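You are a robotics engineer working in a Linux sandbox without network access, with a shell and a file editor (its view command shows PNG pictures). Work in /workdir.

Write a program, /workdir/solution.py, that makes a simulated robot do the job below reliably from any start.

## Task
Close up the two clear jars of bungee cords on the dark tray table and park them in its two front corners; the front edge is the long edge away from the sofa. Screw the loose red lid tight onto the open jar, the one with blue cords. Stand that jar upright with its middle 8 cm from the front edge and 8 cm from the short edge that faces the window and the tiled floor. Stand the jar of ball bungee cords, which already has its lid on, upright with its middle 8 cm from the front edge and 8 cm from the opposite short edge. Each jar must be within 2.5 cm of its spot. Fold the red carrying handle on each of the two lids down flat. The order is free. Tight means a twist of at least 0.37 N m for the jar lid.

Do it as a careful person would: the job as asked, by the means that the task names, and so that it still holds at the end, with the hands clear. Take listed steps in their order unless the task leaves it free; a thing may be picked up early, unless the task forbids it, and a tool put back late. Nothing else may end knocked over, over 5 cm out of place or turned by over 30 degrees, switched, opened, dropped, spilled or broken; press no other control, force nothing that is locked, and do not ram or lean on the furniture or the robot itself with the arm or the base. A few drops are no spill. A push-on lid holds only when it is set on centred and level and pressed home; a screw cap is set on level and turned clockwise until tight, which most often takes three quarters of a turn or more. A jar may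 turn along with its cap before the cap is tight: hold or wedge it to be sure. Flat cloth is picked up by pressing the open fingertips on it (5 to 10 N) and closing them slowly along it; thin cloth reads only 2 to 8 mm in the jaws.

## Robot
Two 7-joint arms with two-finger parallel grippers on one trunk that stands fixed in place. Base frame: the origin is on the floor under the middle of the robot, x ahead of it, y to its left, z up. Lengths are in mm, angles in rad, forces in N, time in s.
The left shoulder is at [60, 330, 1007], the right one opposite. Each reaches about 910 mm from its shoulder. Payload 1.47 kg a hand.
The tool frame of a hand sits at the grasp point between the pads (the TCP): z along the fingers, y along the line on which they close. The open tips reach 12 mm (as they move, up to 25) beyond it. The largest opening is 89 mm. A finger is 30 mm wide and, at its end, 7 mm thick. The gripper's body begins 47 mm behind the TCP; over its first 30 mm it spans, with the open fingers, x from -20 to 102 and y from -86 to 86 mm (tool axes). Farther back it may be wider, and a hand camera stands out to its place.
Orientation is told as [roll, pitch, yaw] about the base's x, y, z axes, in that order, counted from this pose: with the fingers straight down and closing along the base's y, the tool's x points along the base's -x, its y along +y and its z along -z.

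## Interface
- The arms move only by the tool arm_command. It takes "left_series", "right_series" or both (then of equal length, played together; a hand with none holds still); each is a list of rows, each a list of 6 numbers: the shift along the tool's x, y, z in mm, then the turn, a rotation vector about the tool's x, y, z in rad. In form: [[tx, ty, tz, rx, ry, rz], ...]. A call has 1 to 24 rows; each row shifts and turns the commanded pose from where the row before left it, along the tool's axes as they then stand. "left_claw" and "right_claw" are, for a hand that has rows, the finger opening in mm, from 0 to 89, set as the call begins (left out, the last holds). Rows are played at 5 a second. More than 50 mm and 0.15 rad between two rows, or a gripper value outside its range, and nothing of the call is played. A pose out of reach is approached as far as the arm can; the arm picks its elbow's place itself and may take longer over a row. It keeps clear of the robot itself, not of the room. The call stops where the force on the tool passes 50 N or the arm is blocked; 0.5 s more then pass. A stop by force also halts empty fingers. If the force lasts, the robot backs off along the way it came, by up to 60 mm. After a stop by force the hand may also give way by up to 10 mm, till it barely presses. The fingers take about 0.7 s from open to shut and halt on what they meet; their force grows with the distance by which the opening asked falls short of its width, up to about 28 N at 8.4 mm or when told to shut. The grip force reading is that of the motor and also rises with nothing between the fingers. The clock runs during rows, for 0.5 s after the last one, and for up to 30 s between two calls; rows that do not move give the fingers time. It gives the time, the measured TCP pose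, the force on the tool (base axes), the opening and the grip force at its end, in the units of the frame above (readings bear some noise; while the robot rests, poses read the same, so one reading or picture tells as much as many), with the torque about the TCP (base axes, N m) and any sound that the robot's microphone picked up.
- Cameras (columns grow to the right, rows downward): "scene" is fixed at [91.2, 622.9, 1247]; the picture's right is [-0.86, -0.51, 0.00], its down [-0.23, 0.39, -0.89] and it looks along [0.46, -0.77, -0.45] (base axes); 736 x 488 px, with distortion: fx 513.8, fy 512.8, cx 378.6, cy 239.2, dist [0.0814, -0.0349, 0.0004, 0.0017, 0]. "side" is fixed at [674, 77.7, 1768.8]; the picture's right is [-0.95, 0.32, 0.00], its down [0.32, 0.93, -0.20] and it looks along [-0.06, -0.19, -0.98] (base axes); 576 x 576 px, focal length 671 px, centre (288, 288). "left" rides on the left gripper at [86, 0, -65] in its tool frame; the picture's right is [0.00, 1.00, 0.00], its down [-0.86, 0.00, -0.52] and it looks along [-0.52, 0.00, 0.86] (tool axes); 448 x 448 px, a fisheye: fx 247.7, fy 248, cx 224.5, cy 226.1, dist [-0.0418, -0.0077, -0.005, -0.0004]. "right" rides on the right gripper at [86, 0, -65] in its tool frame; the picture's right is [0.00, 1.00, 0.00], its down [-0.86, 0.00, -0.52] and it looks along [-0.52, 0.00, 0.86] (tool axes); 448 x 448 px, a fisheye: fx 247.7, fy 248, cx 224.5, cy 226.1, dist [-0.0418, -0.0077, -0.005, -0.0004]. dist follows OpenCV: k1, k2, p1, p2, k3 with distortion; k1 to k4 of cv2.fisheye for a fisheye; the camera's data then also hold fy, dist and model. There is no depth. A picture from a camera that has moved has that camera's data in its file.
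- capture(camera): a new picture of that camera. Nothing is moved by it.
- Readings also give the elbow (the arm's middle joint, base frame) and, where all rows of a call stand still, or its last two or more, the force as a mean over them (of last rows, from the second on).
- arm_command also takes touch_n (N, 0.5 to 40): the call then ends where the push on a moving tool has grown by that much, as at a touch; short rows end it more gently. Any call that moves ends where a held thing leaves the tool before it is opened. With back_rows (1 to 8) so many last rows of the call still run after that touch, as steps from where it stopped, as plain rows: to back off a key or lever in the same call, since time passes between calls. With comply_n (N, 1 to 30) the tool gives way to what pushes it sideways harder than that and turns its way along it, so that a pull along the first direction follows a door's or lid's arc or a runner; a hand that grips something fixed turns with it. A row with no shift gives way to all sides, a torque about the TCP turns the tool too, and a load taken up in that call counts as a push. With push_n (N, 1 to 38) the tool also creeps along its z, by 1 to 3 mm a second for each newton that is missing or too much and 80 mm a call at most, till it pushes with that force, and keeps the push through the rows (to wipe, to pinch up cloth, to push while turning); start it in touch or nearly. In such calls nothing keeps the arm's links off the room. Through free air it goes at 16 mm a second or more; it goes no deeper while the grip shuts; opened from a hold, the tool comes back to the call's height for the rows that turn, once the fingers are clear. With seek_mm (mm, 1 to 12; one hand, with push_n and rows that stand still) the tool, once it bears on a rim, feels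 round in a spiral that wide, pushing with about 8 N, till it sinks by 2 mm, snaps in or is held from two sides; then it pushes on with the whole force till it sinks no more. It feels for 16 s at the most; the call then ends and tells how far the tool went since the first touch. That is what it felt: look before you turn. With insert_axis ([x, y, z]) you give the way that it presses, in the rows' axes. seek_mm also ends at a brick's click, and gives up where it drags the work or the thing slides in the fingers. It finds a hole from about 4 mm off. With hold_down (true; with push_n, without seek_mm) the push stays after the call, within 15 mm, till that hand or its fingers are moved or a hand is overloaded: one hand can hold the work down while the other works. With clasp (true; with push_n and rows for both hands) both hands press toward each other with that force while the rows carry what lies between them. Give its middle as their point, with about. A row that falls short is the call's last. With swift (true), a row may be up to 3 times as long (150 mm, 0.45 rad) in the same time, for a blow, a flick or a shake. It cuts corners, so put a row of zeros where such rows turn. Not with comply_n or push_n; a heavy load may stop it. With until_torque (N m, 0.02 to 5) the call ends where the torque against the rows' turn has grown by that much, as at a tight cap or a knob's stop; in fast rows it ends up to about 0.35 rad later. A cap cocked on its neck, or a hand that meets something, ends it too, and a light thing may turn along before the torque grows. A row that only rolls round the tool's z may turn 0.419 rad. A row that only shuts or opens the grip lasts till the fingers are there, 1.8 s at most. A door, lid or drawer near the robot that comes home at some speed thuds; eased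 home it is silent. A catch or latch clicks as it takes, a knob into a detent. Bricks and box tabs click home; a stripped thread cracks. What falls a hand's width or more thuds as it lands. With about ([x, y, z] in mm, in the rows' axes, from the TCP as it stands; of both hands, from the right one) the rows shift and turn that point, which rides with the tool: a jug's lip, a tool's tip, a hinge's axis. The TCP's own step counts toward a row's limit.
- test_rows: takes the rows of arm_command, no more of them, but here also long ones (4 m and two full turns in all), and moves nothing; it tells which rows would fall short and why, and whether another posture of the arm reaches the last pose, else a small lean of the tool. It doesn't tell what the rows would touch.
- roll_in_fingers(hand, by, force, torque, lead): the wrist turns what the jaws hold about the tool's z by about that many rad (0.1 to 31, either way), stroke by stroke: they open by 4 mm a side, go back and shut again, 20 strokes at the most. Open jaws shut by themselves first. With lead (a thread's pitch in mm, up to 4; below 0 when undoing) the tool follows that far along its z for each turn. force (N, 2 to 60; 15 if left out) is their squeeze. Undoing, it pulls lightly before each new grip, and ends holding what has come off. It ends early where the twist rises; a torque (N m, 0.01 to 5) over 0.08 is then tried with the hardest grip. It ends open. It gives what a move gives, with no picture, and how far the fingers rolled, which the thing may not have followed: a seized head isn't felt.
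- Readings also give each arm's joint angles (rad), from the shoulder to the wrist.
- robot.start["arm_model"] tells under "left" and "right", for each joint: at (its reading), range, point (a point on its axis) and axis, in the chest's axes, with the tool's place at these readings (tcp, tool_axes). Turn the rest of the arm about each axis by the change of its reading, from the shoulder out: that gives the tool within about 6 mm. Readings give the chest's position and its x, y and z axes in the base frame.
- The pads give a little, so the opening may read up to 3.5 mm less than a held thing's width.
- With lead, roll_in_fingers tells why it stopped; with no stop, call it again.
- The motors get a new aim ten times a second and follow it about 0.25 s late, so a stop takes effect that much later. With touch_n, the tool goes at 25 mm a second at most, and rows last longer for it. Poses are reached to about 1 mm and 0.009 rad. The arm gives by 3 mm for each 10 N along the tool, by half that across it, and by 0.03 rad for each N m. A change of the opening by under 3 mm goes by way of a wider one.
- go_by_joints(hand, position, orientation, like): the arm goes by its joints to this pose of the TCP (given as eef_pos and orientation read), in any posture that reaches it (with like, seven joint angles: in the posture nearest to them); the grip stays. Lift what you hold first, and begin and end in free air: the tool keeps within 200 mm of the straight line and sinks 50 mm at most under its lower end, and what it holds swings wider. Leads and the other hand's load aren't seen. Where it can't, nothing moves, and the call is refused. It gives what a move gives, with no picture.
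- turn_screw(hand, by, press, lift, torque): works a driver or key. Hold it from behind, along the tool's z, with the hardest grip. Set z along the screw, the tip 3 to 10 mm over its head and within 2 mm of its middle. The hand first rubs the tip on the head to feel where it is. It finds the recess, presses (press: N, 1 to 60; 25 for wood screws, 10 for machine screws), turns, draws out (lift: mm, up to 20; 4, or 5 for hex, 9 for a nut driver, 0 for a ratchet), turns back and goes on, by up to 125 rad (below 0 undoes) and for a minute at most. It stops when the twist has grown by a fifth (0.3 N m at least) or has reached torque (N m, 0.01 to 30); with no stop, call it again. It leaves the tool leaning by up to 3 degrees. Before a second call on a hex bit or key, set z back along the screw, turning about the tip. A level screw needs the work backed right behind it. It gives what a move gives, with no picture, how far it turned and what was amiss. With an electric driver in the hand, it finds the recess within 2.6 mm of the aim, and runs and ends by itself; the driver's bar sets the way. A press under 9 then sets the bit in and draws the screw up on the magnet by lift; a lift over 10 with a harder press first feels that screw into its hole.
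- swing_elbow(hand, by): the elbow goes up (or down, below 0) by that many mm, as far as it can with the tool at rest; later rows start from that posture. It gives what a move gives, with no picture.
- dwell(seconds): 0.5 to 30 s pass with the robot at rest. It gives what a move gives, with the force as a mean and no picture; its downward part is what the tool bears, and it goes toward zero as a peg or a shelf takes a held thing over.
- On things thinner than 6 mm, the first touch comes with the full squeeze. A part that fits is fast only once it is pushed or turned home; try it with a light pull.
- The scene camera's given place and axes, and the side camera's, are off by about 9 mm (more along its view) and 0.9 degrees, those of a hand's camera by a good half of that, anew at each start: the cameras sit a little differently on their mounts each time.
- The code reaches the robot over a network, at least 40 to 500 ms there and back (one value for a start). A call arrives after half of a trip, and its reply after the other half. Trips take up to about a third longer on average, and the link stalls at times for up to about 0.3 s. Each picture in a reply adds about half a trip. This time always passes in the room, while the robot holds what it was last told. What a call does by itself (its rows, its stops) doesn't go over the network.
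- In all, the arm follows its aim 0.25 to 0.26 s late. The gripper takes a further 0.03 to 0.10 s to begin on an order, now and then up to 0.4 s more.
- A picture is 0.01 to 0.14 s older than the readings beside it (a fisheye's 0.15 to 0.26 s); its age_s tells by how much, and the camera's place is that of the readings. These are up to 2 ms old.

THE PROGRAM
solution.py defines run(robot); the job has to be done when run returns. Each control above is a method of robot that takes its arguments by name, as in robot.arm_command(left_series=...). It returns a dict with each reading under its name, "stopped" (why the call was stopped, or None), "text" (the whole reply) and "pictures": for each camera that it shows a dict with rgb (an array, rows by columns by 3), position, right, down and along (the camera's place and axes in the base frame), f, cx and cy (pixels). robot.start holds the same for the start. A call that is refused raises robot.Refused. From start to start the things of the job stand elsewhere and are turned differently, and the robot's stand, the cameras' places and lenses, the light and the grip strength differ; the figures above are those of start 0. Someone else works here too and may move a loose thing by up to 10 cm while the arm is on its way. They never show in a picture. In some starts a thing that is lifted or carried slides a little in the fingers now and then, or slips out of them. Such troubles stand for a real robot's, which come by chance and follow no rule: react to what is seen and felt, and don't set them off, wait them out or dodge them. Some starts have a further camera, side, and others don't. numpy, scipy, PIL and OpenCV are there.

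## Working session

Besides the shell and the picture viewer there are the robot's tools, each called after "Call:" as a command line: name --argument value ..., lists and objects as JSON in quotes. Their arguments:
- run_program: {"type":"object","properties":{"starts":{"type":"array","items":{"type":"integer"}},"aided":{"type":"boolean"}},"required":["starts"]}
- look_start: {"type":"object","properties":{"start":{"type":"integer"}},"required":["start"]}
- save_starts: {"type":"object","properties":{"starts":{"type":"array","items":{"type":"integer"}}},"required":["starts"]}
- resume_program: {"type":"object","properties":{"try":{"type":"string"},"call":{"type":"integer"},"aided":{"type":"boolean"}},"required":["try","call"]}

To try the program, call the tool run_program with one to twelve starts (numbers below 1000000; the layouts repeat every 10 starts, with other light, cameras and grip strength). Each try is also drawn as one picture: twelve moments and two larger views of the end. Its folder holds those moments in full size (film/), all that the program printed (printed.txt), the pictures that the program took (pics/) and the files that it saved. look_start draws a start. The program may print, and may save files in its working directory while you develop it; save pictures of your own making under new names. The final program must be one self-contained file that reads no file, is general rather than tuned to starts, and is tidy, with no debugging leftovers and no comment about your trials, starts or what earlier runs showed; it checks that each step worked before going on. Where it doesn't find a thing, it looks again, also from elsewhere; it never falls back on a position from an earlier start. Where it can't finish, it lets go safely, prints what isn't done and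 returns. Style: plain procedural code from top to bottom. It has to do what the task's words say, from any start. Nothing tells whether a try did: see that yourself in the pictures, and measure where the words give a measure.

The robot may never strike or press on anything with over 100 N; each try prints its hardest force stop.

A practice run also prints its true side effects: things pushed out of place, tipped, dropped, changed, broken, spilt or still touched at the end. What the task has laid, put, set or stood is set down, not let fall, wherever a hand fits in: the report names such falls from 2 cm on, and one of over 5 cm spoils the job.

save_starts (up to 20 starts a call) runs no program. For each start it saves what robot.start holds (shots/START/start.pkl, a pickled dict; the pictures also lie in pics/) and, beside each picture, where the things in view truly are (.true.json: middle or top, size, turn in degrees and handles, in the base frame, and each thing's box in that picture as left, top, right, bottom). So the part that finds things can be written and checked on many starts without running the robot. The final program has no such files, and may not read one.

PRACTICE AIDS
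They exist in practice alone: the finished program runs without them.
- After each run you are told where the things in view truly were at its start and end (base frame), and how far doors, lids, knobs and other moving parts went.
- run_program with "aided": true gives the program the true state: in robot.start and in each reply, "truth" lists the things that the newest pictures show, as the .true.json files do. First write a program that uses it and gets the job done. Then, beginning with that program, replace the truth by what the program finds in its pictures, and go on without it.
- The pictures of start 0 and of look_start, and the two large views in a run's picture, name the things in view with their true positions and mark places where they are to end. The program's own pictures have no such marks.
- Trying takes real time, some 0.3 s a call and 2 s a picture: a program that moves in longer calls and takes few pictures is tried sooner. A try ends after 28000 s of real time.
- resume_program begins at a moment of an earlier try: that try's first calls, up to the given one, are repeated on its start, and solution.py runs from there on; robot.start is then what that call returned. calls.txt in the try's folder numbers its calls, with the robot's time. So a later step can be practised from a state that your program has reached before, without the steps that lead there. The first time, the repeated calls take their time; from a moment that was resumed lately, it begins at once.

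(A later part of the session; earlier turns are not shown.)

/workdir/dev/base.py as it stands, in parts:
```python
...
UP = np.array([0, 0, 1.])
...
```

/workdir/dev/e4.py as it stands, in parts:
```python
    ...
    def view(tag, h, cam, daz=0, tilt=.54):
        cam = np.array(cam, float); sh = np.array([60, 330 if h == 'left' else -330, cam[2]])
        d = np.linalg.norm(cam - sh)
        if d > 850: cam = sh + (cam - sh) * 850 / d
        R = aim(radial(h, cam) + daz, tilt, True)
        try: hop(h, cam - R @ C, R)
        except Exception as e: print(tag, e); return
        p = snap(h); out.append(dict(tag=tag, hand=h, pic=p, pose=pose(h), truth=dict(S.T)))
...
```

Call:
run_program --starts '[0,2,4,5,6,7,8,9,11,16]' --aided true

```text
start 0: the program ran to its end; ended at 37 s after 27 calls; force stops 0; side effects: none; picture: runs/009_start0/film.png
truly, at the start (base frame, mm): blue-cord bungee jar middle [768.0, -20.0, 767.0], turned -90.0 degrees; tray table top [657.0, -50.0, 660.0], turned -90.0 degrees; blue-cord bungee jar handle middle [730.0, 100.0, 702.0], turned to 90.0 degrees (shut 0.0, open 100.0); ball bungee jar middle [798.0, -200.0, 767.0], turned -90.0 degrees; ball bungee jar handle middle [798.0, -201.0, 899.0], turned to 90.0 degrees (shut 0.0, open 100.0); jar lid middle [798.0, -200.0, 868.0], turned -90.0 degrees
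truly, at the end (base frame, mm): blue-cord bungee jar middle [768.0, -20.0, 767.0], turned -90.0 degrees; tray table top [657.0, -50.0, 660.0], turned -90.0 degrees; blue-cord bungee jar handle middle [730.0, 100.0, 702.0], turned to 90.0 degrees (shut 0.0, open 100.0); ball bungee jar middle [798.0, -200.0, 767.0], turned -90.0 degrees; ball bungee jar handle middle [798.0, -201.0, 899.0], turned to 90.0 degrees (shut 0.0, open 100.0)
truly, parts that move: blue-cord bungee jar handle turns from 0 (shut) to 100 (open) degrees: 90 at the start, 90 to 90 on the way, 90 at the end; ball bungee jar handle turns from 0 (shut) to 100 (open) degrees: 90 at the start, 90 to 90 on the way, 90 at the end
  hop right [ 450. -450. 1080.] [-0.19 -0.65 -0.09  2.5  -0.1   0.75  0.07]
  hop left [ 526.16  115.14 1043.82] [ 0.14 -0.25  0.18  2.32  0.88  0.61 -1.25]
  hop left [ 516.85 -176.04 1050.03] [ 0.91  0.44  0.05  1.38 -0.5   1.01  1.06]
  hop left [ 692.11   32.39 1042.49] [ 0.3   0.64  0.15  1.03  0.08  1.23 -0.59]
  hop left [723.47 -12.14 950.03] [ 0.48  0.63  0.    1.42 -0.    0.55  0.  ]
  hop left [745.58  38.32 980.03] [ 0.4   0.6   0.    1.39 -0.    0.62 -0.  ]
  hop left [ 717.64 -142.29  980.03] [ 0.62  0.93  0.    0.82 -0.    0.85  0.  ]
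  hop left [ 450.  450. 1080.] [-0.3  -0.65 -0.    2.5  -0.    0.75  0.  ]
  hop right [ 523.58 -212.91 1043.82] [ 0.71 -0.44 -0.52  2.47  0.43  0.46 -0.94]
  hop right [ 516.66   80.41 1050.03] [ 0.81  0.19  0.05  1.71 -0.52  0.93  1.12]
  hop right [ 685.86 -127.65 1042.49] [ 0.11  0.44  0.2   1.33  0.09  1.13 -0.6 ]
  hop right [731.92 -30.33 950.03] [ 0.42  0.59  0.    1.49  0.    0.52 -0.  ]
  hop right [691.93 -17.12 980.03] [ 0.46  0.45  0.    1.62  0.    0.53 -0.  ]
  hop right [ 758.27 -207.    980.03] [ 0.17  0.46  0.    1.6   0.    0.54 -0.  ]
  hop right [ 450. -450. 1080.] [-0.3  -0.65 -0.    2.5  -0.    0.75  0.  ]

start 2: the program ran to its end; ended at 48 s after 27 calls; force stops 0; side effects: none; picture: runs/009_start2/film.png
truly, at the start (base frame, mm): blue-cord bungee jar middle [657.0, 176.0, 767.0], turned -90.0 degrees; tray table top [657.0, 50.0, 660.0], turned -90.0 degrees; blue-cord bungee jar handle middle [619.0, 296.0, 702.0], turned to 90.0 degrees (shut 0.0, open 100.0); ball bungee jar middle [687.0, -4.0, 767.0], turned -90.0 degrees; ball bungee jar handle middle [687.0, -5.0, 899.0], turned to 90.0 degrees (shut 0.0, open 100.0); jar lid middle [687.0, -4.0, 868.0], turned -90.0 degrees
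truly, at the end (base frame, mm): blue-cord bungee jar middle [657.0, 176.0, 767.0], turned -90.0 degrees; tray table top [657.0, 50.0, 660.0], turned -90.0 degrees; blue-cord bungee jar handle middle [619.0, 296.0, 702.0], turned to 90.0 degrees (shut 0.0, open 100.0); ball bungee jar middle [687.0, -4.0, 767.0], turned -90.0 degrees; ball bungee jar handle middle [687.0, -5.0, 899.0], turned to 90.0 degrees (shut 0.0, open 100.0)
truly, parts that move: blue-cord bungee jar handle turns from 0 (shut) to 100 (open) degrees: 90 at the start, 90 to 90 on the way, 90 at the end; ball bungee jar handle turns from 0 (shut) to 100 (open) degrees: 90 at the start, 90 to 90 on the way, 90 at the end
  hop right [ 450. -450. 1080.] [-0.3  -0.65 -0.    2.5  -0.    0.75  0.  ]
  hop left [ 523.58  212.91 1043.82] [-0.08 -0.38  0.19  2.42  0.9   0.65 -1.27]
  hop left [ 516.66  -80.41 1050.03] [ 0.81  0.19  0.05  1.72 -0.52  0.93  1.12]
  hop left [ 685.86  127.65 1042.49] [ 0.11  0.44  0.2   1.33  0.09  1.13 -0.6 ]
  hop left [621.65 181.18 950.03] [ 0.26  0.1  -0.    2.2  -0.    0.3   0.  ]
  hop left [577.56 205.63 980.03] [ 0.24 -0.1  -0.    2.34 -0.    0.36  0.  ]
  hop left [651.39  14.97 980.03] [ 0.49  0.33 -0.    1.79 -0.    0.48  0.  ]
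  hop left [ 450.  450. 1080.] [-0.3  -0.65 -0.    2.5  -0.    0.75  0.  ]
  hop right [ 526.16 -115.14 1043.82] [ 0.14 -0.25  0.18  2.32  0.88  0.61 -1.25]
  hop right [ 516.85  176.04 1050.03] [ 0.91  0.44  0.05  1.38 -0.5   1.01  1.06]
  hop right [ 692.11  -32.39 1042.49] [ 0.3   0.64  0.15  1.03  0.08  1.23 -0.59]
  hop right [616.29 141.64 950.03] [ 0.7   0.57  0.    1.53 -0.    0.51 -0.  ]
  hop right [595.97 116.66 980.03] [ 0.69  0.43  0.    1.66  0.    0.52 -0.  ]
  hop right [651.21 -22.61 980.03] [ 0.48  0.32  0.    1.81  0.    0.47 -0.  ]
  hop right [ 450. -450. 1080.] [-0.3  -0.65 -0.    2.5  -0.    0.75  0.  ]

start 4: the program ran to its end; ended at 49 s after 27 calls; force stops 0; side effects: none; picture: runs/009_start4/film.png
truly, at the start (base frame, mm): blue-cord bungee jar middle [657.0, -44.0, 767.0], turned -90.0 degrees; tray table top [657.0, 0.0, 660.0], turned -90.0 degrees; blue-cord bungee jar handle middle [619.0, 76.0, 702.0], turned to 90.0 degrees (shut 0.0, open 100.0); ball bungee jar middle [687.0, -224.0, 767.0], turned -90.0 degrees; ball bungee jar handle middle [687.0, -225.0, 899.0], turned to 90.0 degrees (shut 0.0, open 100.0); jar lid middle [687.0, -224.0, 868.0], turned -90.0 degrees; strapped blue-cord bungee bundle middle [657.0, -44.0, 754.0], turned -2.0 degrees
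truly, at the end (base frame, mm): blue-cord bungee jar middle [657.0, -44.0, 767.0], turned -90.0 degrees; tray table top [657.0, 0.0, 660.0], turned -90.0 degrees; blue-cord bungee jar handle middle [619.0, 76.0, 702.0], turned to 90.0 degrees (shut 0.0, open 100.0); ball bungee jar middle [687.0, -224.0, 767.0], turned -90.0 degrees; ball bungee jar handle middle [687.0, -225.0, 899.0], turned to 90.0 degrees (shut 0.0, open 100.0); jar lid middle [687.0, -224.0, 868.0], turned -90.0 degrees
truly, parts that move: blue-cord bungee jar handle turns from 0 (shut) to 100 (open) degrees: 90 at the start, 90 to 90 on the way, 90 at the end; ball bungee jar handle turns from 0 (shut) to 100 (open) degrees: 90 at the start, 90 to 90 on the way, 90 at the end
  hop right [ 450. -450. 1080.] [-0.3  -0.65 -0.    2.5  -0.    0.75  0.  ]
  hop left [ 524.86  164.12 1043.82] [ 0.03 -0.32  0.19  2.38  0.89  0.63 -1.26]
  hop left [ 516.7  -128.11 1050.03] [ 0.85  0.31  0.06  1.56 -0.52  0.97  1.09]
  hop left [ 689.     80.18 1042.49] [ 0.21  0.53  0.17  1.2   0.08  1.17 -0.6 ]
  hop left [618.33 -18.7  950.03] [ 0.56  0.33  0.    1.88  0.    0.39 -0.  ]
  hop left [647.97 -59.4  980.03] [ 0.59  0.45  0.    1.62 -0.    0.53 -0.  ]
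  hop left [ 656.77 -197.29  980.03] [ 0.72  0.84  0.    0.98 -0.    0.78 -0.  ]
  hop left [ 450.  450. 1080.] [-0.19 -0.65 -0.09  2.5  -0.1   0.75  0.07]
  hop right [ 524.86 -164.12 1043.82] [ 0.03 -0.32  0.19  2.38  0.89  0.63 -1.26]
  hop right [ 516.7   128.11 1050.03] [ 0.85  0.31  0.06  1.56 -0.52  0.97  1.09]
  hop right [ 689.    -80.18 1042.49] [ 0.21  0.53  0.17  1.2   0.08  1.17 -0.6 ]
  hop right [602.02 -57.43 950.03] [ 0.47  0.18  0.    2.1   0.    0.32 -0.  ]
  hop right [642.21 -97.81 980.03] [ 0.38  0.2   0.    1.98  0.    0.42 -0.  ]
  hop right [ 647.22 -230.73  980.03] [ 0.17  0.1   0.    2.1   0.    0.4  -0.  ]
  hop right [ 450. -450. 1080.] [-0.3  -0.65 -0.    2.5  -0.    0.75  0.  ]

start 5: the program ran to its end; ended at 36 s after 26 calls; force stops 0; side effects: none; picture: runs/009_start5/film.png
truly, at the start (base frame, mm): blue-cord bungee jar middle [796.0, -20.0, 767.0], turned -90.0 degrees; tray table top [707.0, -50.0, 660.0], turned -90.0 degrees; blue-cord bungee jar handle middle [758.0, 100.0, 702.0], turned to 90.0 degrees (shut 0.0, open 100.0); ball bungee jar middle [826.0, -200.0, 767.0], turned -90.0 degrees; ball bungee jar handle middle [826.0, -201.0, 899.0], turned to 90.0 degrees (shut 0.0, open 100.0)
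truly, at the end (base frame, mm): blue-cord bungee jar middle [796.0, -20.0, 767.0], turned -90.0 degrees; tray table top [707.0, -50.0, 660.0], turned -90.0 degrees; blue-cord bungee jar handle middle [758.0, 100.0, 702.0], turned to 90.0 degrees (shut 0.0, open 100.0); ball bungee jar middle [826.0, -200.0, 767.0], turned -90.0 degrees; ball bungee jar handle middle [826.0, -201.0, 899.0], turned to 90.0 degrees (shut 0.0, open 100.0)
truly, parts that move: blue-cord bungee jar handle turns from 0 (shut) to 100 (open) degrees: 90 at the start, 90 to 90 on the way, 90 at the end; ball bungee jar handle turns from 0 (shut) to 100 (open) degrees: 90 at the start, 90 to 90 on the way, 90 at the end
  hop right [ 450. -450. 1080.] [-0.19 -0.65 -0.09  2.5  -0.1   0.75  0.07]
  hop left [ 575.6   114.72 1043.82] [ 0.63 -0.1  -0.31  2.18  0.76  0.54 -1.16]
  hop left [ 566.71 -177.97 1050.03] [ 1.11  0.61 -0.34  1.16 -0.22  1.03  0.89]
  hop left [ 740.59   31.35 1042.49] None
s2 it found no way there; nothing moved
  hop left [743.03 -20.02 950.03] [0.47 0.71 0.   1.28 0.   0.6  0.  ]
  hop left [760.17 -45.92 980.03] [0.49 0.83 0.   1.   0.   0.77 0.  ]
  hop left [ 725.82 -130.68  980.03] [0.61 0.93 0.   0.82 0.   0.85 0.  ]
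  hop left [ 450.  450. 1080.] [-0.3  -0.65 -0.    2.5  -0.    0.75  0.  ]
  hop right [ 573.27 -212.58 1043.82] [-0.05 -0.2   0.17  2.28  0.86  0.59 -1.24]
  hop right [ 566.72   82.29 1050.03] [ 0.75  0.33  0.06  1.53 -0.52  0.97  1.09]
  hop right [ 734.77 -126.69 1042.49] [ 0.16  0.67  0.14  0.97  0.08  1.26 -0.59]
  hop right [758.66 -33.8  950.03] [ 0.4   0.68  0.    1.34 -0.    0.58  0.  ]
  hop right [770.87   6.29 980.03] [ 0.44  0.78  0.    1.08 -0.    0.74  0.  ]
  hop right [ 786.22 -206.75  980.03] [ 0.17  0.57  0.    1.44 -0.    0.6   0.  ]
  hop right [ 450. -450. 1080.] [-0.3  -0.65 -0.    2.5  -0.    0.75  0.  ]

start 6: the program ran to its end; ended at 37 s after 26 calls; force stops 0; side effects: none; picture: runs/009_start6/film.png
truly, at the start (base frame, mm): blue-cord bungee jar middle [841.0, 80.0, 767.0], turned -90.0 degrees; tray table top [707.0, 50.0, 660.0], turned -90.0 degrees; blue-cord bungee jar handle middle [803.0, 200.0, 702.0], turned to 90.0 degrees (shut 0.0, open 100.0); ball bungee jar middle [871.0, -100.0, 767.0], turned -90.0 degrees; ball bungee jar handle middle [871.0, -101.0, 899.0], turned to 90.0 degrees (shut 0.0, open 100.0)
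truly, at the end (base frame, mm): blue-cord bungee jar middle [841.0, 80.0, 767.0], turned -90.0 degrees; tray table top [707.0, 50.0, 660.0], turned -90.0 degrees; blue-cord bungee jar handle middle [803.0, 200.0, 702.0], turned to 90.0 degrees (shut 0.0, open 100.0); ball bungee jar middle [871.0, -100.0, 767.0], turned -90.0 degrees; ball bungee jar handle middle [871.0, -101.0, 899.0], turned to 90.0 degrees (shut 0.0, open 100.0)
truly, parts that move: blue-cord bungee jar handle turns from 0 (shut) to 100 (open) degrees: 90 at the start, 90 to 90 on the way, 90 at the end; ball bungee jar handle turns from 0 (shut) to 100 (open) degrees: 90 at the start, 90 to 90 on the way, 90 at the end
  hop right [ 450. -450. 1080.] [-0.3  -0.65 -0.    2.5  -0.    0.75  0.  ]
  hop left [ 573.27  212.58 1043.82] [ 0.62 -0.23 -0.46  2.3   0.65  0.5  -1.1 ]
  hop left [ 566.72  -82.29 1050.03] [ 0.75  0.33  0.06  1.53 -0.52  0.97  1.09]
  hop left [ 734.77  126.69 1042.49] [ 0.16  0.67  0.14  0.97  0.08  1.26 -0.59]
  hop left [806.82  95.69 950.03] [ 0.3   0.78  0.    1.17 -0.    0.65  0.  ]
  hop left [779.77 129.86 980.03] [ 0.27  0.61  0.    1.38  0.    0.62 -0.  ]
  hop left [775.33 -49.27 980.03] [ 0.49  0.93  0.    0.82 -0.    0.85  0.  ]
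  hop left [ 450.  450. 1080.] [-0.3  -0.65 -0.    2.5  -0.    0.75  0.  ]
  hop right [ 575.6  -114.72 1043.82] [ 0.15 -0.1   0.15  2.17  0.83  0.57 -1.21]
  hop right [ 566.71  177.97 1050.03] [ 0.88  0.59  0.02  1.14 -0.47  1.08  1.01]
  hop right [ 740.59  -31.35 1042.49] None
s2 it found no way there; nothing moved
  hop right [783.54  33.35 950.03] [ 0.47  0.93  0.    0.91 -0.    0.76  0.  ]
  hop right [761.03  54.59 980.03] [ 0.5   0.86  0.    0.95 -0.    0.79  0.  ]
  hop right [ 832.19 -111.01  980.03] [ 0.28  0.88  0.    0.91 -0.    0.81  0.  ]
  hop right [ 450. -450. 1080.] [-0.3  -0.65 -0.    2.5  -0.    0.75  0.  ]

start 7: the program ran to its end; ended at 42 s after 27 calls; force stops 0; side effects: none; picture: runs/009_start7/film.png
truly, at the start (base frame, mm): blue-cord bungee jar middle [724.0, 30.0, 767.0], turned -90.0 degrees; tray table top [657.0, 0.0, 660.0], turned -90.0 degrees; blue-cord bungee jar handle middle [686.0, 150.0, 702.0], turned to 90.0 degrees (shut 0.0, open 100.0); ball bungee jar middle [754.0, -150.0, 767.0], turned -90.0 degrees; ball bungee jar handle middle [754.0, -151.0, 899.0], turned to 90.0 degrees (shut 0.0, open 100.0)
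truly, at the end (base frame, mm): blue-cord bungee jar middle [724.0, 30.0, 767.0], turned -90.0 degrees; tray table top [657.0, 0.0, 660.0], turned -90.0 degrees; blue-cord bungee jar handle middle [686.0, 150.0, 702.0], turned to 90.0 degrees (shut 0.0, open 100.0); ball bungee jar middle [754.0, -150.0, 767.0], turned -90.0 degrees; ball bungee jar handle middle [754.0, -151.0, 899.0], turned to 90.0 degrees (shut 0.0, open 100.0)
truly, parts that move: blue-cord bungee jar handle turns from 0 (shut) to 100 (open) degrees: 90 at the start, 90 to 90 on the way, 90 at the end; ball bungee jar handle turns from 0 (shut) to 100 (open) degrees: 90 at the start, 90 to 90 on the way, 90 at the end
  hop right [ 450. -450. 1080.] [-0.3  -0.65 -0.    2.5  -0.    0.75  0.  ]
  hop left [ 524.86  164.12 1043.82] [ 0.03 -0.32  0.19  2.38  0.89  0.63 -1.26]
  hop left [ 516.7  -128.11 1050.03] [ 0.85  0.31  0.06  1.56 -0.52  0.97  1.09]
  hop left [ 689.     80.18 1042.49] [ 0.21  0.53  0.17  1.2   0.08  1.17 -0.6 ]
  hop left [698.1   38.09 950.03] [ 0.43  0.47  0.    1.67 -0.    0.46 -0.  ]
  hop left [659.75  81.46 980.03] [ 0.39  0.27  0.    1.88 -0.    0.45 -0.  ]
  hop left [ 720.82 -127.05  980.03] [ 0.61  0.89  0.    0.9   0.    0.81 -0.  ]
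  hop left [ 450.  450. 1080.] [-0.3  -0.65 -0.    2.5  -0.    0.75  0.  ]
  hop right [ 524.86 -164.12 1043.82] [ 0.03 -0.32  0.19  2.38  0.89  0.63 -1.26]
  hop right [ 516.7   128.11 1050.03] [ 0.85  0.31  0.06  1.56 -0.52  0.97  1.09]
  hop right [ 689.    -80.18 1042.49] [ 0.21  0.53  0.17  1.2   0.08  1.17 -0.6 ]
  hop right [682.99  25.84 950.03] [ 0.52  0.53  0.    1.59 -0.    0.49 -0.  ]
  hop right [661.57 -24.67 980.03] [ 0.47  0.35  0.    1.77 -0.    0.48 -0.  ]
  hop right [ 714.95 -160.13  980.03] [ 0.25  0.36  0.    1.76 -0.    0.49 -0.  ]
  hop right [ 450. -450. 1080.] [-0.3  -0.65 -0.    2.5  -0.    0.75  0.  ]

start 8: the program ran to its end; ended at 41 s after 27 calls; force stops 0; side effects: none; picture: runs/009_start8/film.png
truly, at the start (base frame, mm): blue-cord bungee jar middle [719.0, -20.0, 767.0], turned -90.0 degrees; tray table top [657.0, -50.0, 660.0], turned -90.0 degrees; blue-cord bungee jar handle middle [681.0, 100.0, 702.0], turned to 90.0 degrees (shut 0.0, open 100.0); ball bungee jar middle [749.0, -200.0, 767.0], turned -90.0 degrees; ball bungee jar handle middle [749.0, -201.0, 899.0], turned to 90.0 degrees (shut 0.0, open 100.0); jar lid middle [749.0, -200.0, 868.0], turned -90.0 degrees; strapped ball bungee bundle middle [749.0, -200.0, 754.0], turned -58.0 degrees; strapped blue-cord bungee bundle middle [719.0, -20.0, 754.0], turned -2.0 degrees
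truly, at the end (base frame, mm): blue-cord bungee jar middle [719.0, -20.0, 767.0], turned -90.0 degrees; tray table top [657.0, -50.0, 660.0], turned -90.0 degrees; blue-cord bungee jar handle middle [681.0, 100.0, 702.0], turned to 90.0 degrees (shut 0.0, open 100.0); ball bungee jar middle [749.0, -200.0, 767.0], turned -90.0 degrees; ball bungee jar handle middle [749.0, -201.0, 899.0], turned to 90.0 degrees (shut 0.0, open 100.0); jar lid middle [749.0, -200.0, 868.0], turned -90.0 degrees
truly, parts that move: blue-cord bungee jar handle turns from 0 (shut) to 100 (open) degrees: 90 at the start, 90 to 90 on the way, 90 at the end; ball bungee jar handle turns from 0 (shut) to 100 (open) degrees: 90 at the start, 90 to 90 on the way, 90 at the end
  hop right [ 450. -450. 1080.] [-0.19 -0.65 -0.09  2.5  -0.1   0.75  0.07]
  hop left [ 526.16  115.14 1043.82] [ 0.14 -0.25  0.18  2.32  0.88  0.61 -1.25]
  hop left [ 516.85 -176.04 1050.03] [ 0.91  0.44  0.05  1.38 -0.5   1.01  1.06]
  hop left [ 692.11   32.39 1042.49] [ 0.3   0.64  0.15  1.03  0.08  1.23 -0.59]
  hop left [668.03  -4.77 950.03] [ 0.5   0.45  0.    1.71  0.    0.44 -0.  ]
  hop left [683.51 -44.23 980.03] [ 0.54  0.53  0.    1.5   0.    0.58 -0.  ]
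  hop left [ 701.75 -163.66  980.03] [ 0.66  0.93  0.    0.82  0.    0.85 -0.  ]
  hop left [ 450.  450. 1080.] [-0.3  -0.65 -0.    2.5  -0.    0.75  0.  ]
  hop right [ 523.58 -212.91 1043.82] [ 0.71 -0.44 -0.52  2.47  0.43  0.46 -0.94]
  hop right [ 516.66   80.41 1050.03] [ 0.81  0.19  0.05  1.71 -0.52  0.93  1.12]
  hop right [ 685.86 -127.65 1042.49] [ 0.11  0.44  0.2   1.33  0.09  1.13 -0.6 ]
  hop right [687.22 -38.11 950.03] [ 0.44  0.44  0.    1.72  0.    0.44 -0.  ]
  hop right [708.87 -70.72 980.03] [ 0.38  0.43  0.    1.65  0.    0.52 -0.  ]
  hop right [ 709.36 -207.48  980.03] [ 0.19  0.31  0.    1.83  0.    0.47 -0.  ]
  hop right [ 450. -450. 1080.] [-0.3  -0.65 -0.    2.5  -0.    0.75  0.  ]

start 9: the program ran to its end; ended at 39 s after 27 calls; force stops 0; side effects: none; picture: runs/009_start9/film.png
truly, at the start (base frame, mm): blue-cord bungee jar middle [657.0, -69.0, 767.0], turned -90.0 degrees; tray table top [657.0, -50.0, 660.0], turned -90.0 degrees; blue-cord bungee jar handle middle [619.0, 51.0, 702.0], turned to 90.0 degrees (shut 0.0, open 100.0); ball bungee jar middle [687.0, -249.0, 767.0], turned -90.0 degrees; ball bungee jar handle middle [687.0, -250.0, 899.0], turned to 90.0 degrees (shut 0.0, open 100.0); jar lid middle [687.0, -249.0, 868.0], turned -90.0 degrees
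truly, at the end (base frame, mm): blue-cord bungee jar middle [657.0, -69.0, 767.0], turned -90.0 degrees; tray table top [657.0, -50.0, 660.0], turned -90.0 degrees; blue-cord bungee jar handle middle [619.0, 51.0, 702.0], turned to 90.0 degrees (shut 0.0, open 100.0); ball bungee jar middle [687.0, -249.0, 767.0], turned -90.0 degrees; ball bungee jar handle middle [687.0, -250.0, 899.0], turned to 90.0 degrees (shut 0.0, open 100.0); jar lid middle [687.0, -249.0, 868.0], turned -90.0 degrees
truly, parts that move: blue-cord bungee jar handle turns from 0 (shut) to 100 (open) degrees: 90 at the start, 90 to 90 on the way, 90 at the end; ball bungee jar handle turns from 0 (shut) to 100 (open) degrees: 90 at the start, 90 to 90 on the way, 90 at the end
  hop right [ 450. -450. 1080.] [-0.3  -0.65 -0.    2.5  -0.    0.75  0.  ]
  hop left [ 526.16  115.14 1043.82] [ 0.14 -0.25  0.18  2.32  0.88  0.61 -1.25]
  hop left [ 516.85 -176.04 1050.03] [ 0.91  0.44  0.05  1.38 -0.5   1.01  1.06]
  hop left [ 692.11   32.39 1042.49] [ 0.3   0.64  0.15  1.03  0.08  1.23 -0.59]
  hop left [619.24 -38.45 950.03] [ 0.58  0.37 -0.    1.83 -0.    0.4   0.  ]
  hop left [579.5  -39.84 980.03] [ 0.62  0.23 -0.    1.93 -0.    0.44  0.  ]
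  hop left [ 654.83 -219.29  980.03] [ 0.75  0.93 -0.    0.82 -0.    0.85  0.  ]
  hop left [ 450.  450. 1080.] [-0.19 -0.65 -0.09  2.5  -0.1   0.75  0.07]
  hop right [ 523.58 -212.91 1043.82] [-0.08 -0.38  0.19  2.42  0.9   0.65 -1.27]
  hop right [ 516.66   80.41 1050.03] [ 0.81  0.19  0.05  1.71 -0.52  0.93  1.12]
  hop right [ 685.86 -127.65 1042.49] [ 0.11  0.44  0.2   1.33  0.09  1.13 -0.6 ]
  hop right [607.61 -78.69 950.03] [ 0.43  0.17  0.    2.12  0.    0.32 -0.  ]
  hop right [576.83 -97.53 980.03] [ 0.42  0.01 -0.    2.21 -0.    0.38  0.  ]
  hop right [ 646.99 -254.17  980.03] [ 0.13  0.09 -0.    2.12 -0.    0.39 -0.  ]
  hop right [ 450. -450. 1080.] [-0.3  -0.65 -0.    2.5  -0.    0.75  0.  ]

start 11: the program ran to its end; ended at 40 s after 26 calls; force stops 0; side effects: none; picture: runs/009_start11/film.png
truly, at the start (base frame, mm): blue-cord bungee jar middle [655.0, 80.0, 767.0], turned -90.0 degrees; tray table top [707.0, 50.0, 660.0], turned -90.0 degrees; blue-cord bungee jar handle middle [617.0, 200.0, 702.0], turned to 90.0 degrees (shut 0.0, open 100.0); ball bungee jar middle [685.0, -100.0, 767.0], turned -90.0 degrees; ball bungee jar handle middle [685.0, -101.0, 899.0], turned to 90.0 degrees (shut 0.0, open 100.0); strapped blue-cord bungee bundle middle [655.0, 80.0, 754.0], turned -2.0 degrees; jar lid middle [685.0, -100.0, 868.0], turned -90.0 degrees; jar lid middle [618.0, 200.0, 671.0], turned -90.0 degrees
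truly, at the end (base frame, mm): blue-cord bungee jar middle [655.0, 80.0, 767.0], turned -90.0 degrees; tray table top [707.0, 50.0, 660.0], turned -90.0 degrees; blue-cord bungee jar handle middle [617.0, 200.0, 702.0], turned to 90.0 degrees (shut 0.0, open 100.0); ball bungee jar middle [685.0, -100.0, 767.0], turned -90.0 degrees; ball bungee jar handle middle [685.0, -101.0, 899.0], turned to 90.0 degrees (shut 0.0, open 100.0)
truly, parts that move: blue-cord bungee jar handle turns from 0 (shut) to 100 (open) degrees: 90 at the start, 90 to 90 on the way, 90 at the end; ball bungee jar handle turns from 0 (shut) to 100 (open) degrees: 90 at the start, 90 to 90 on the way, 90 at the end
  hop right [ 450. -450. 1080.] [-0.3  -0.65 -0.    2.5  -0.    0.75  0.  ]
  hop left [ 573.27  212.58 1043.82] [ 0.62 -0.23 -0.46  2.3   0.66  0.5  -1.1 ]
  hop left [ 566.72  -82.29 1050.03] [ 0.75  0.33  0.06  1.53 -0.52  0.97  1.09]
  hop left [ 734.77  126.69 1042.49] [ 0.16  0.67  0.14  0.97  0.08  1.26 -0.59]
  hop left [615.49 100.33 950.03] [ 0.39  0.16  0.    2.12  0.    0.32 -0.  ]
  hop left [660.42  81.22 980.03] [ 0.39  0.27  0.    1.88  0.    0.45 -0.  ]
  hop left [651.76 -77.13 980.03] [ 0.6   0.5   0.    1.55  0.    0.56 -0.  ]
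  hop left [ 450.  450. 1080.] [-0.3  -0.65 -0.    2.5  -0.    0.75  0.  ]
  hop right [ 575.6  -114.72 1043.82] [ 0.15 -0.1   0.15  2.17  0.83  0.57 -1.21]
  hop right [ 566.71  177.97 1050.03] [ 0.88  0.59  0.02  1.14 -0.47  1.08  1.01]
  hop right [ 740.59  -31.35 1042.49] None
s2 it found no way there; nothing moved
  hop right [615.63  56.38 950.03] [ 0.61  0.39  0.    1.8   0.    0.41 -0.  ]
  hop right [654.59  87.82 980.03] [ 0.61  0.53  0.    1.5   0.    0.58 -0.  ]
  hop right [ 647.14 -113.93  980.03] [ 0.35  0.19  0.    1.98  0.    0.42 -0.  ]
  hop right [ 450. -450. 1080.] [-0.3  -0.65 -0.    2.5  -0.    0.75  0.  ]

start 16: the program ran to its end; ended at 35 s after 26 calls; force stops 0; side effects: none; picture: runs/009_start16/film.png
truly, at the start (base frame, mm): blue-cord bungee jar middle [841.0, 80.0, 767.0], turned -90.0 degrees; tray table top [707.0, 50.0, 660.0], turned -90.0 degrees; blue-cord bungee jar handle middle [803.0, 200.0, 702.0], turned to 90.0 degrees (shut 0.0, open 100.0); ball bungee jar middle [871.0, -100.0, 767.0], turned -90.0 degrees; ball bungee jar handle middle [871.0, -101.0, 899.0], turned to 90.0 degrees (shut 0.0, open 100.0)
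truly, at the end (base frame, mm): blue-cord bungee jar middle [841.0, 80.0, 767.0], turned -90.0 degrees; tray table top [707.0, 50.0, 660.0], turned -90.0 degrees; blue-cord bungee jar handle middle [803.0, 200.0, 702.0], turned to 90.0 degrees (shut 0.0, open 100.0); ball bungee jar middle [871.0, -100.0, 767.0], turned -90.0 degrees; ball bungee jar handle middle [871.0, -101.0, 899.0], turned to 90.0 degrees (shut 0.0, open 100.0)
truly, parts that move: blue-cord bungee jar handle turns from 0 (shut) to 100 (open) degrees: 90 at the start, 90 to 90 on the way, 90 at the end; ball bungee jar handle turns from 0 (shut) to 100 (open) degrees: 90 at the start, 90 to 90 on the way, 90 at the end
  hop right [ 450. -450. 1080.] [-0.19 -0.65 -0.09  2.5  -0.1   0.75  0.07]
  hop left [ 573.27  212.58 1043.82] [ 0.62 -0.23 -0.46  2.3   0.65  0.5  -1.1 ]
  hop left [ 566.72  -82.29 1050.03] [ 0.75  0.33  0.06  1.53 -0.52  0.97  1.09]
  hop left [ 734.77  126.69 1042.49] [ 0.16  0.67  0.14  0.97  0.08  1.26 -0.59]
  hop left [810.72 105.96 950.03] [ 0.29  0.79 -0.    1.16 -0.    0.65  0.  ]
  hop left [827.08  70.89 980.03] [ 0.33  0.93 -0.    0.82 -0.    0.85  0.  ]
  hop left [775.33 -49.27 980.03] [ 0.49  0.93 -0.    0.82 -0.    0.85  0.  ]
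  hop left [ 450.  450. 1080.] [-0.3  -0.65 -0.    2.5  -0.    0.75  0.  ]
  hop right [ 575.6  -114.72 1043.82] [ 0.15 -0.1   0.15  2.17  0.83  0.57 -1.21]
  hop right [ 566.71  177.97 1050.03] [ 0.88  0.59  0.02  1.14 -0.47  1.08  1.  ]
  hop right [ 740.59  -31.35 1042.49] None
s2 it found no way there; nothing moved
  hop right [777.55  45.06 950.03] [ 0.48  0.93 -0.    0.9   0.    0.76  0.  ]
  hop right [772.9   53.82 980.03] [ 0.49  0.93 -0.    0.82  0.    0.85  0.  ]
  hop right [ 832.19 -111.01  980.03] [ 0.28  0.88 -0.    0.91  0.    0.81  0.  ]
  hop right [ 450. -450. 1080.] [-0.3  -0.65 -0.    2.5  -0.    0.75  0.  ]
```

```bash
cd /workdir; ls runs/009_start0; cat > dev/load.py <<'E'
import pickle,glob,numpy as np
def load():
    D={}
    for f in sorted(glob.glob('/workdir/runs/009_start*/views.pkl'),key=lambda f:int(f.split('start')[1].split('/')[0])):
        D[int(f.split('start')[1].split('/')[0])]=pickle.load(open(f,'rb'))
    return D
E
cat > /tmp/a.py <<'E'
import sys; sys.path.insert(0,'/workdir/dev')
from load import *
from PIL import Image
D=load(); ims=[]
for s,d in D.items():
    for v in d['views']:
        if v['tag'].startswith('blue'):
            a=v['pic']['rgb'].astype(float)/255
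            ims.append(Image.fromarray((a**.6*255).astype('uint8')).crop((124,126,324,326)).resize((240,240),Image.BICUBIC))
M=Image.new('RGB',(240*8,240*5))
for k,im in enumerate(ims): M.paste(im,((k%8)*240,(k//8)*240))
M.save('/workdir/view/a.png')
E
python3 /tmp/a.py
```

```text
calls.txt
film
film.png
pics
printed.txt
solution.py
views.pkl
```

View /workdir/view/a.png

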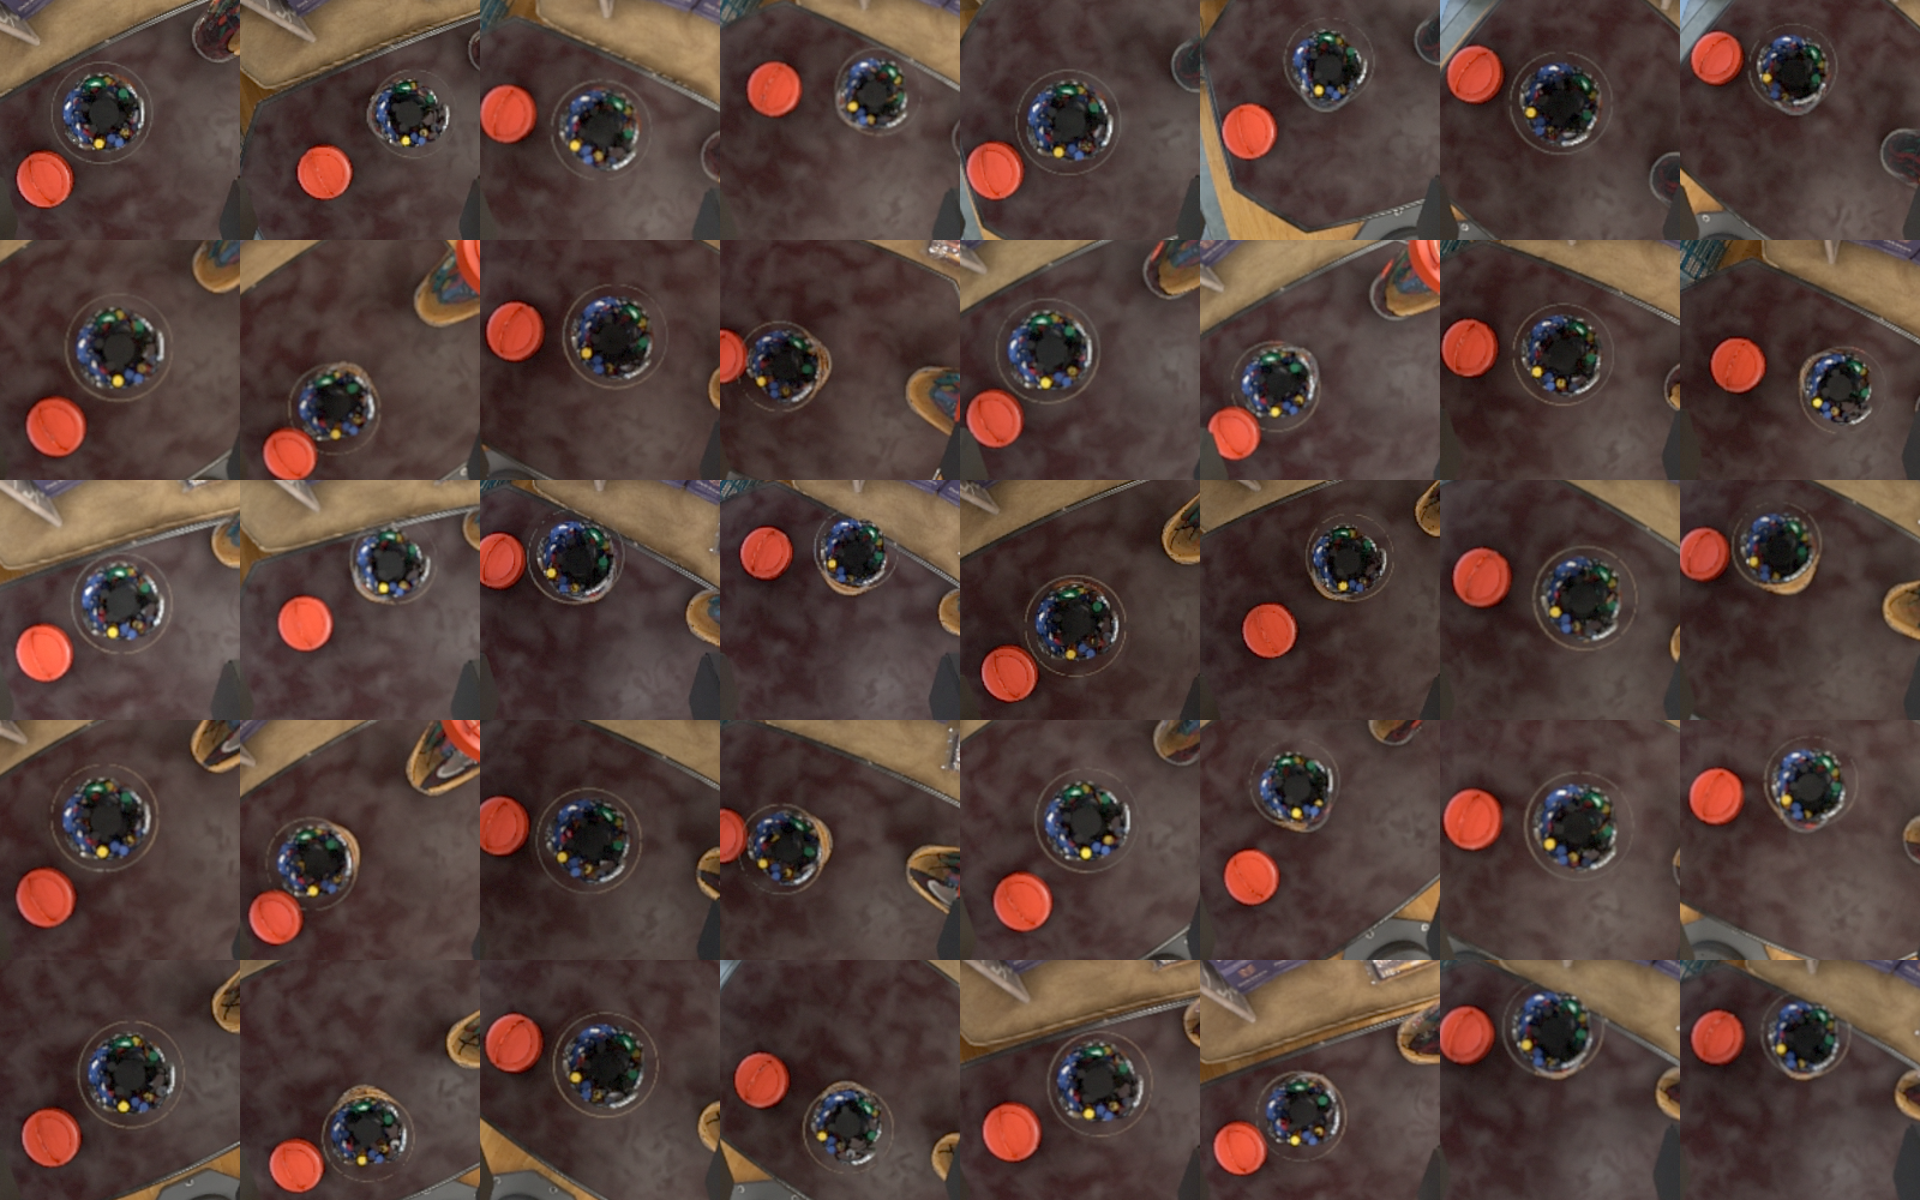

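```bash
cd /workdir/dev
cat > vis0.py <<'E'
import numpy as np, cv2
from scipy.spatial.transform import Rotation as Rot
from scipy.optimize import least_squares
def mounted(pic, fix):
    axes = np.array([pic['right'], pic['down'], pic['along']], float).T
    K = np.array([[pic['f'], 0, pic['cx']], [0, pic.get('fy', pic['f']), pic['cy']], [0, 0, 1.]])
    return dict(rgb=np.asarray(pic['rgb']), K=K, dist=np.array(pic['dist'], float), at=np.array(pic['position']) + axes @ fix[:3], axes=axes @ Rot.from_rotvec(fix[3:]).as_matrix())
def project(view, points):
    c = (np.asarray(points, float) - view['at']) @ view['axes']
    r = np.hypot(c[..., 0], c[..., 1]) + 1e-9
    t = np.minimum(np.arctan2(r, c[..., 2]), 1.5)
    k = view['dist']; s = t * t
    d = t * (1 + s * (k[0] + s * (k[1] + s * (k[2] + s * k[3])))) / r
    return c[..., :2] * d[..., None] * np.diag(view['K'])[:2] + view['K'][:2, 2]
def lens_rays(view, uv):
    m = (np.asarray(uv, float) - view['K'][:2, 2]) / np.diag(view['K'])[:2]
    d = np.linalg.norm(m, axis=-1) + 1e-9
    k = view['dist']; t = d.copy()
    for _ in range(8):
        s = t * t
        t = np.minimum(d / (1 + s * (k[0] + s * (k[1] + s * (k[2] + s * k[3])))), 1.45)
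    return np.concatenate([m * (np.sin(t) / d)[..., None], np.cos(t)[..., None]], -1)
def calibrate(pics):
    sift = cv2.SIFT_create(contrastThreshold=.015, enable_precise_upscale=True)
    views = [mounted(p, np.zeros(6)) for p in pics]
    feats = []
    for v in views:
        grey = cv2.cvtColor(v['rgb'], cv2.COLOR_RGB2GRAY)
        grey = (255 * (grey / 255) ** .7).astype(np.uint8)
        keys, desc = sift.detectAndCompute(grey, None)
        feats.append((lens_rays(v, np.array([k.pt for k in keys])), desc))
    pairs = []
    for i in range(len(pics)):
        for j in range(i):
            m = [(a.queryIdx, a.trainIdx) for a, b in cv2.BFMatcher().knnMatch(feats[i][1], feats[j][1], k=2) if a.distance < .75 * b.distance]
            if m:
                m = np.array(m); a, b = feats[i][0][m[:, 0]], feats[j][0][m[:, 1]]
                ok = (np.linalg.norm(a - b, axis=1) > .02) & (a[:, 2] > .5) & (b[:, 2] > .5)
                pairs.append((i, j, a[ok], b[ok]))
    def misses(fix):
        vs = [mounted(p, fix) for p in pics]; out = []
        for i, j, a, b in pairs:
            a, b = a @ vs[i]['axes'].T, b @ vs[j]['axes'].T
            base = vs[i]['at'] - vs[j]['at']
            na, nb = np.cross(base, a), np.cross(base, b)
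            out.append((na * b).sum(1) / np.sqrt((na ** 2).sum(1) + (nb ** 2).sum(1)))
        return np.concatenate(out) * 248
    spread = np.r_[[4.] * 3, [.008] * 3]
    fix = np.zeros(6)
    for scale in (3, 1, .3):
        fix = least_squares(lambda x: np.r_[misses(x), .2 * x / spread], fix, loss='cauchy', f_scale=scale, x_scale=spread).x
    m = misses(fix)
    return fix, (np.abs(m) < 1).sum(), np.median(np.abs(m))
def on_plane(view, uv, z):
    d = lens_rays(view, uv) @ view['axes'].T
    return view['at'] + d * ((z - view['at'][2]) / np.minimum(d[..., 2], -1e-3))[..., None]
def sample(img, uv):
    uv = np.asarray(uv, np.float32); shape = uv.shape[:-1]
    n = int(np.prod(shape)); w = 1000; flat = np.zeros(((n + w - 1) // w * w, 2), np.float32); flat[:n] = uv.reshape(-1, 2)
    out = cv2.remap(img, flat.reshape(-1, w, 2), None, cv2.INTER_LINEAR)
    return out.reshape((-1,) + img.shape[2:])[:n].reshape(shape + img.shape[2:])
def circle(n): 
    a = np.arange(n) * 2 * np.pi / n
    return np.c_[np.cos(a), np.sin(a), np.zeros(n)]
E
cat > /tmp/a.py <<'E'
import sys; sys.path.insert(0,'/workdir/dev')
from load import *
from vis0 import *
import time
np.set_printoptions(precision=2,suppress=True,linewidth=150)
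D=load(); F={}
def rim(v,c,z=875):
    g=np.log(cv2.cvtColor(v['rgb'],cv2.COLOR_RGB2GRAY).astype(np.float32)+8)
    ridge=np.clip(cv2.GaussianBlur(g,(0,0),.6)-cv2.GaussianBlur(g,(0,0),1.5),-.04,.04)
    best=None
    o=np.mgrid[-8:8.1:.4,-8:8.1:.4].reshape(2,-1).T
    for r in np.arange(32.5,36,.25):
        P=np.c_[c+o,np.full(len(o),z)][:,None]+r*circle(120)
        s=sample(ridge,project(v,P)).mean(1); k=s.argmax()
        if best is None or s[k]>best[0]: best=s[k],r,o[k]
    return best
for s,d in D.items():
    for h in ('left','right'):
        V=[v for v in d['views'] if v['hand']==h]
        t=time.time()
        f1,n1,m1=calibrate([d['start']['pictures'][h]]+[v['pic'] for v in V if v['tag'][0]=='s'])
        t=time.time()-t
        f2,n2,m2=calibrate([d['start']['pictures'][h]]+[v['pic'] for v in V])
        F[s,h]=f1,f2
        c=np.array(V[0]['truth']['blue-cord bungee jar']['centre'][:2])
        b=[v for v in V if v['tag']=='blue'][0]
        r=[rim(mounted(b['pic'],f),c) for f in (f1*0,f1,f2)]
        print(s,h[0],f1[:3],np.degrees(f1[3:]),n1,'%.2f %.1fs'%(m1,t),'|',f2[:3]-f1[:3],'| rim',r[0][2],r[1][2],r[2][2],r[2][1],'%.3f'%r[2][0])
pickle.dump(F,open('/workdir/dev/fix.pkl','wb'))
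E
python3 /tmp/a.py
```

```text
0 l [  2.67   3.3  -12.69] [-0.25 -0.09 -0.55] 383 0.50 0.9s | [-0.45 -3.61  3.98] | rim [ 2.8 -2. ] [-4.4 -1.2] [-0.4  0. ] 33.25 0.009
0 r [  1.1   -2.51 -16.96] [-0.15  0.5  -0.19] 714 0.23 1.2s | [0.04 0.87 1.12] | rim [-5.6  7.2] [-2.  2.] [-2.4  1.6] 32.5 0.034
2 l [5.52 6.11 1.06] [ 0.21 -0.01 -0.32] 411 0.37 1.2s | [-0.33 -2.23  0.59] | rim [0.  2.8] [-6.4  1.6] [-4.4  0.8] 35.25 0.007
2 r [ 0.37  0.44 -3.  ] [0.26 0.07 0.06] 640 0.23 1.3s | [-0.02 -0.06 -0.35] | rim [-0.8  0.4] [0.  0.4] [0.  0.4] 33.0 0.013
4 l [1.64 5.39 4.72] [ 0.5   0.44 -0.17] 495 0.32 1.1s | [-0.72 -1.06  1.74] | rim [2.4 0.8] [-0.8 -0.8] [ 0.4 -1.2] 32.5 0.009
4 r [ 3.03  3.47 -1.46] [ 0.23  0.05 -0.38] 552 0.29 1.2s | [ 0.6 -1.1  0.3] | rim [1.2 3.2] [ 0.4 -0.8] [ 1.6 -0.8] 33.5 0.012
5 l [ -1.74   3.53 -23.47] [-0.38  0.73 -0.66] 215 0.29 0.9s | [-1.8  -6.91 30.59] | rim [-1.2  0.8] [-5.6  1.6] [-4.4  0.8] 33.5 0.008
5 r [-1.76  4.91 -4.27] [ 0.2   0.37 -0.66] 548 0.31 0.8s | [ 0.52 -0.97  1.73] | rim [ 0.  -1.6] [1.2 2.4] [-3.2 -2.8] 35.25 0.007
6 l [  5.37   0.42 -13.07] [-0.5   0.09 -0.24] 673 0.27 1.2s | [-0.47 -0.74  2.59] | rim [ 1.2 -0.8] [-0.8 -2. ] [-2.  -5.6] 35.0 0.011
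6 r [  1.62   2.86 -27.56] [-0.01  0.24 -0.18] 337 0.19 0.5s | [ 0.62 -2.09  4.22] | rim [0.4 4. ] [-2.4 -2.4] [-0.8 -2.8] 32.5 0.027
7 l [ 1.62 -4.03 -7.38] [-0.29 -0.15 -0.26] 387 0.35 0.8s | [-0.17 -1.91  1.49] | rim [-4.4  2.8] [-2.8  0.8] [-0.8  0.4] 33.5 0.013
7 r [ 1.25  5.64 -0.36] [ 0.21 -0.08 -0.26] 609 0.24 1.2s | [ 0.51 -0.41  2.69] | rim [4.  1.2] [ 0. -2.] [ 0.  -2.4] 32.5 0.011
8 l [1.16 6.64 3.04] [ 0.23  0.28 -0.3 ] 457 0.33 1.3s | [-0.61 -2.01  2.06] | rim [ 0.4 -1.2] [-3.2  0.8] [-1.2  0. ] 33.25 0.010
8 r [ 3.42  2.65 -2.51] [-0.71  0.4  -0.17] 550 0.25 1.6s | [ 0.36  0.49 -0.43] | rim [-0.4  7.2] [-2.8  0.8] [-3.2  0.8] 33.25 0.014
9 l [ 0.25  5.82 -3.53] [-0.21  0.42 -0.16] 466 0.34 1.5s | [ 0.06 -0.95  2.21] | rim [ 6.8 -2.8] [-2.  -1.2] [ 1.2 -1.2] 33.0 0.011
9 r [-4.04 -0.05  4.57] [-0.34  0.64 -0.04] 658 0.29 1.1s | [ 1.31 -2.36  1.83] | rim [-0.8  1.6] [-3.6  1.2] [2.  1.6] 33.25 0.010
11 l [-3.21  2.44  2.36] [-0.07  0.62 -0.4 ] 457 0.27 1.0s | [-0.27 -2.49  0.76] | rim [ 0.8 -4. ] [-1.2 -1.6] [-1.6 -2.8] 33.0 0.009
11 r [1.06 4.96 0.88] [-0.26  0.01  0.23] 360 0.22 0.7s | [ 0.76 -0.63  2.22] | rim [4.  4.8] [0.  0.4] [0.8 0. ] 32.5 0.011
16 l [ 2.04 -1.14 14.83] [-0.17  0.11 -1.07] 519 0.40 1.3s | [  4.05   0.78 -15.33] | rim [4.  2.4] [ 3.2 -0.8] [ 1.2 -2.4] 33.5 0.010
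16 r [ 4.67  6.53 -5.66] [0.2  0.21 0.23] 293 0.26 0.6s | [ 0.07 -1.01 -3.02] | rim [1.6 5.2] [ 0. -2.] [-0.8 -3.2] 32.5 0.014
```

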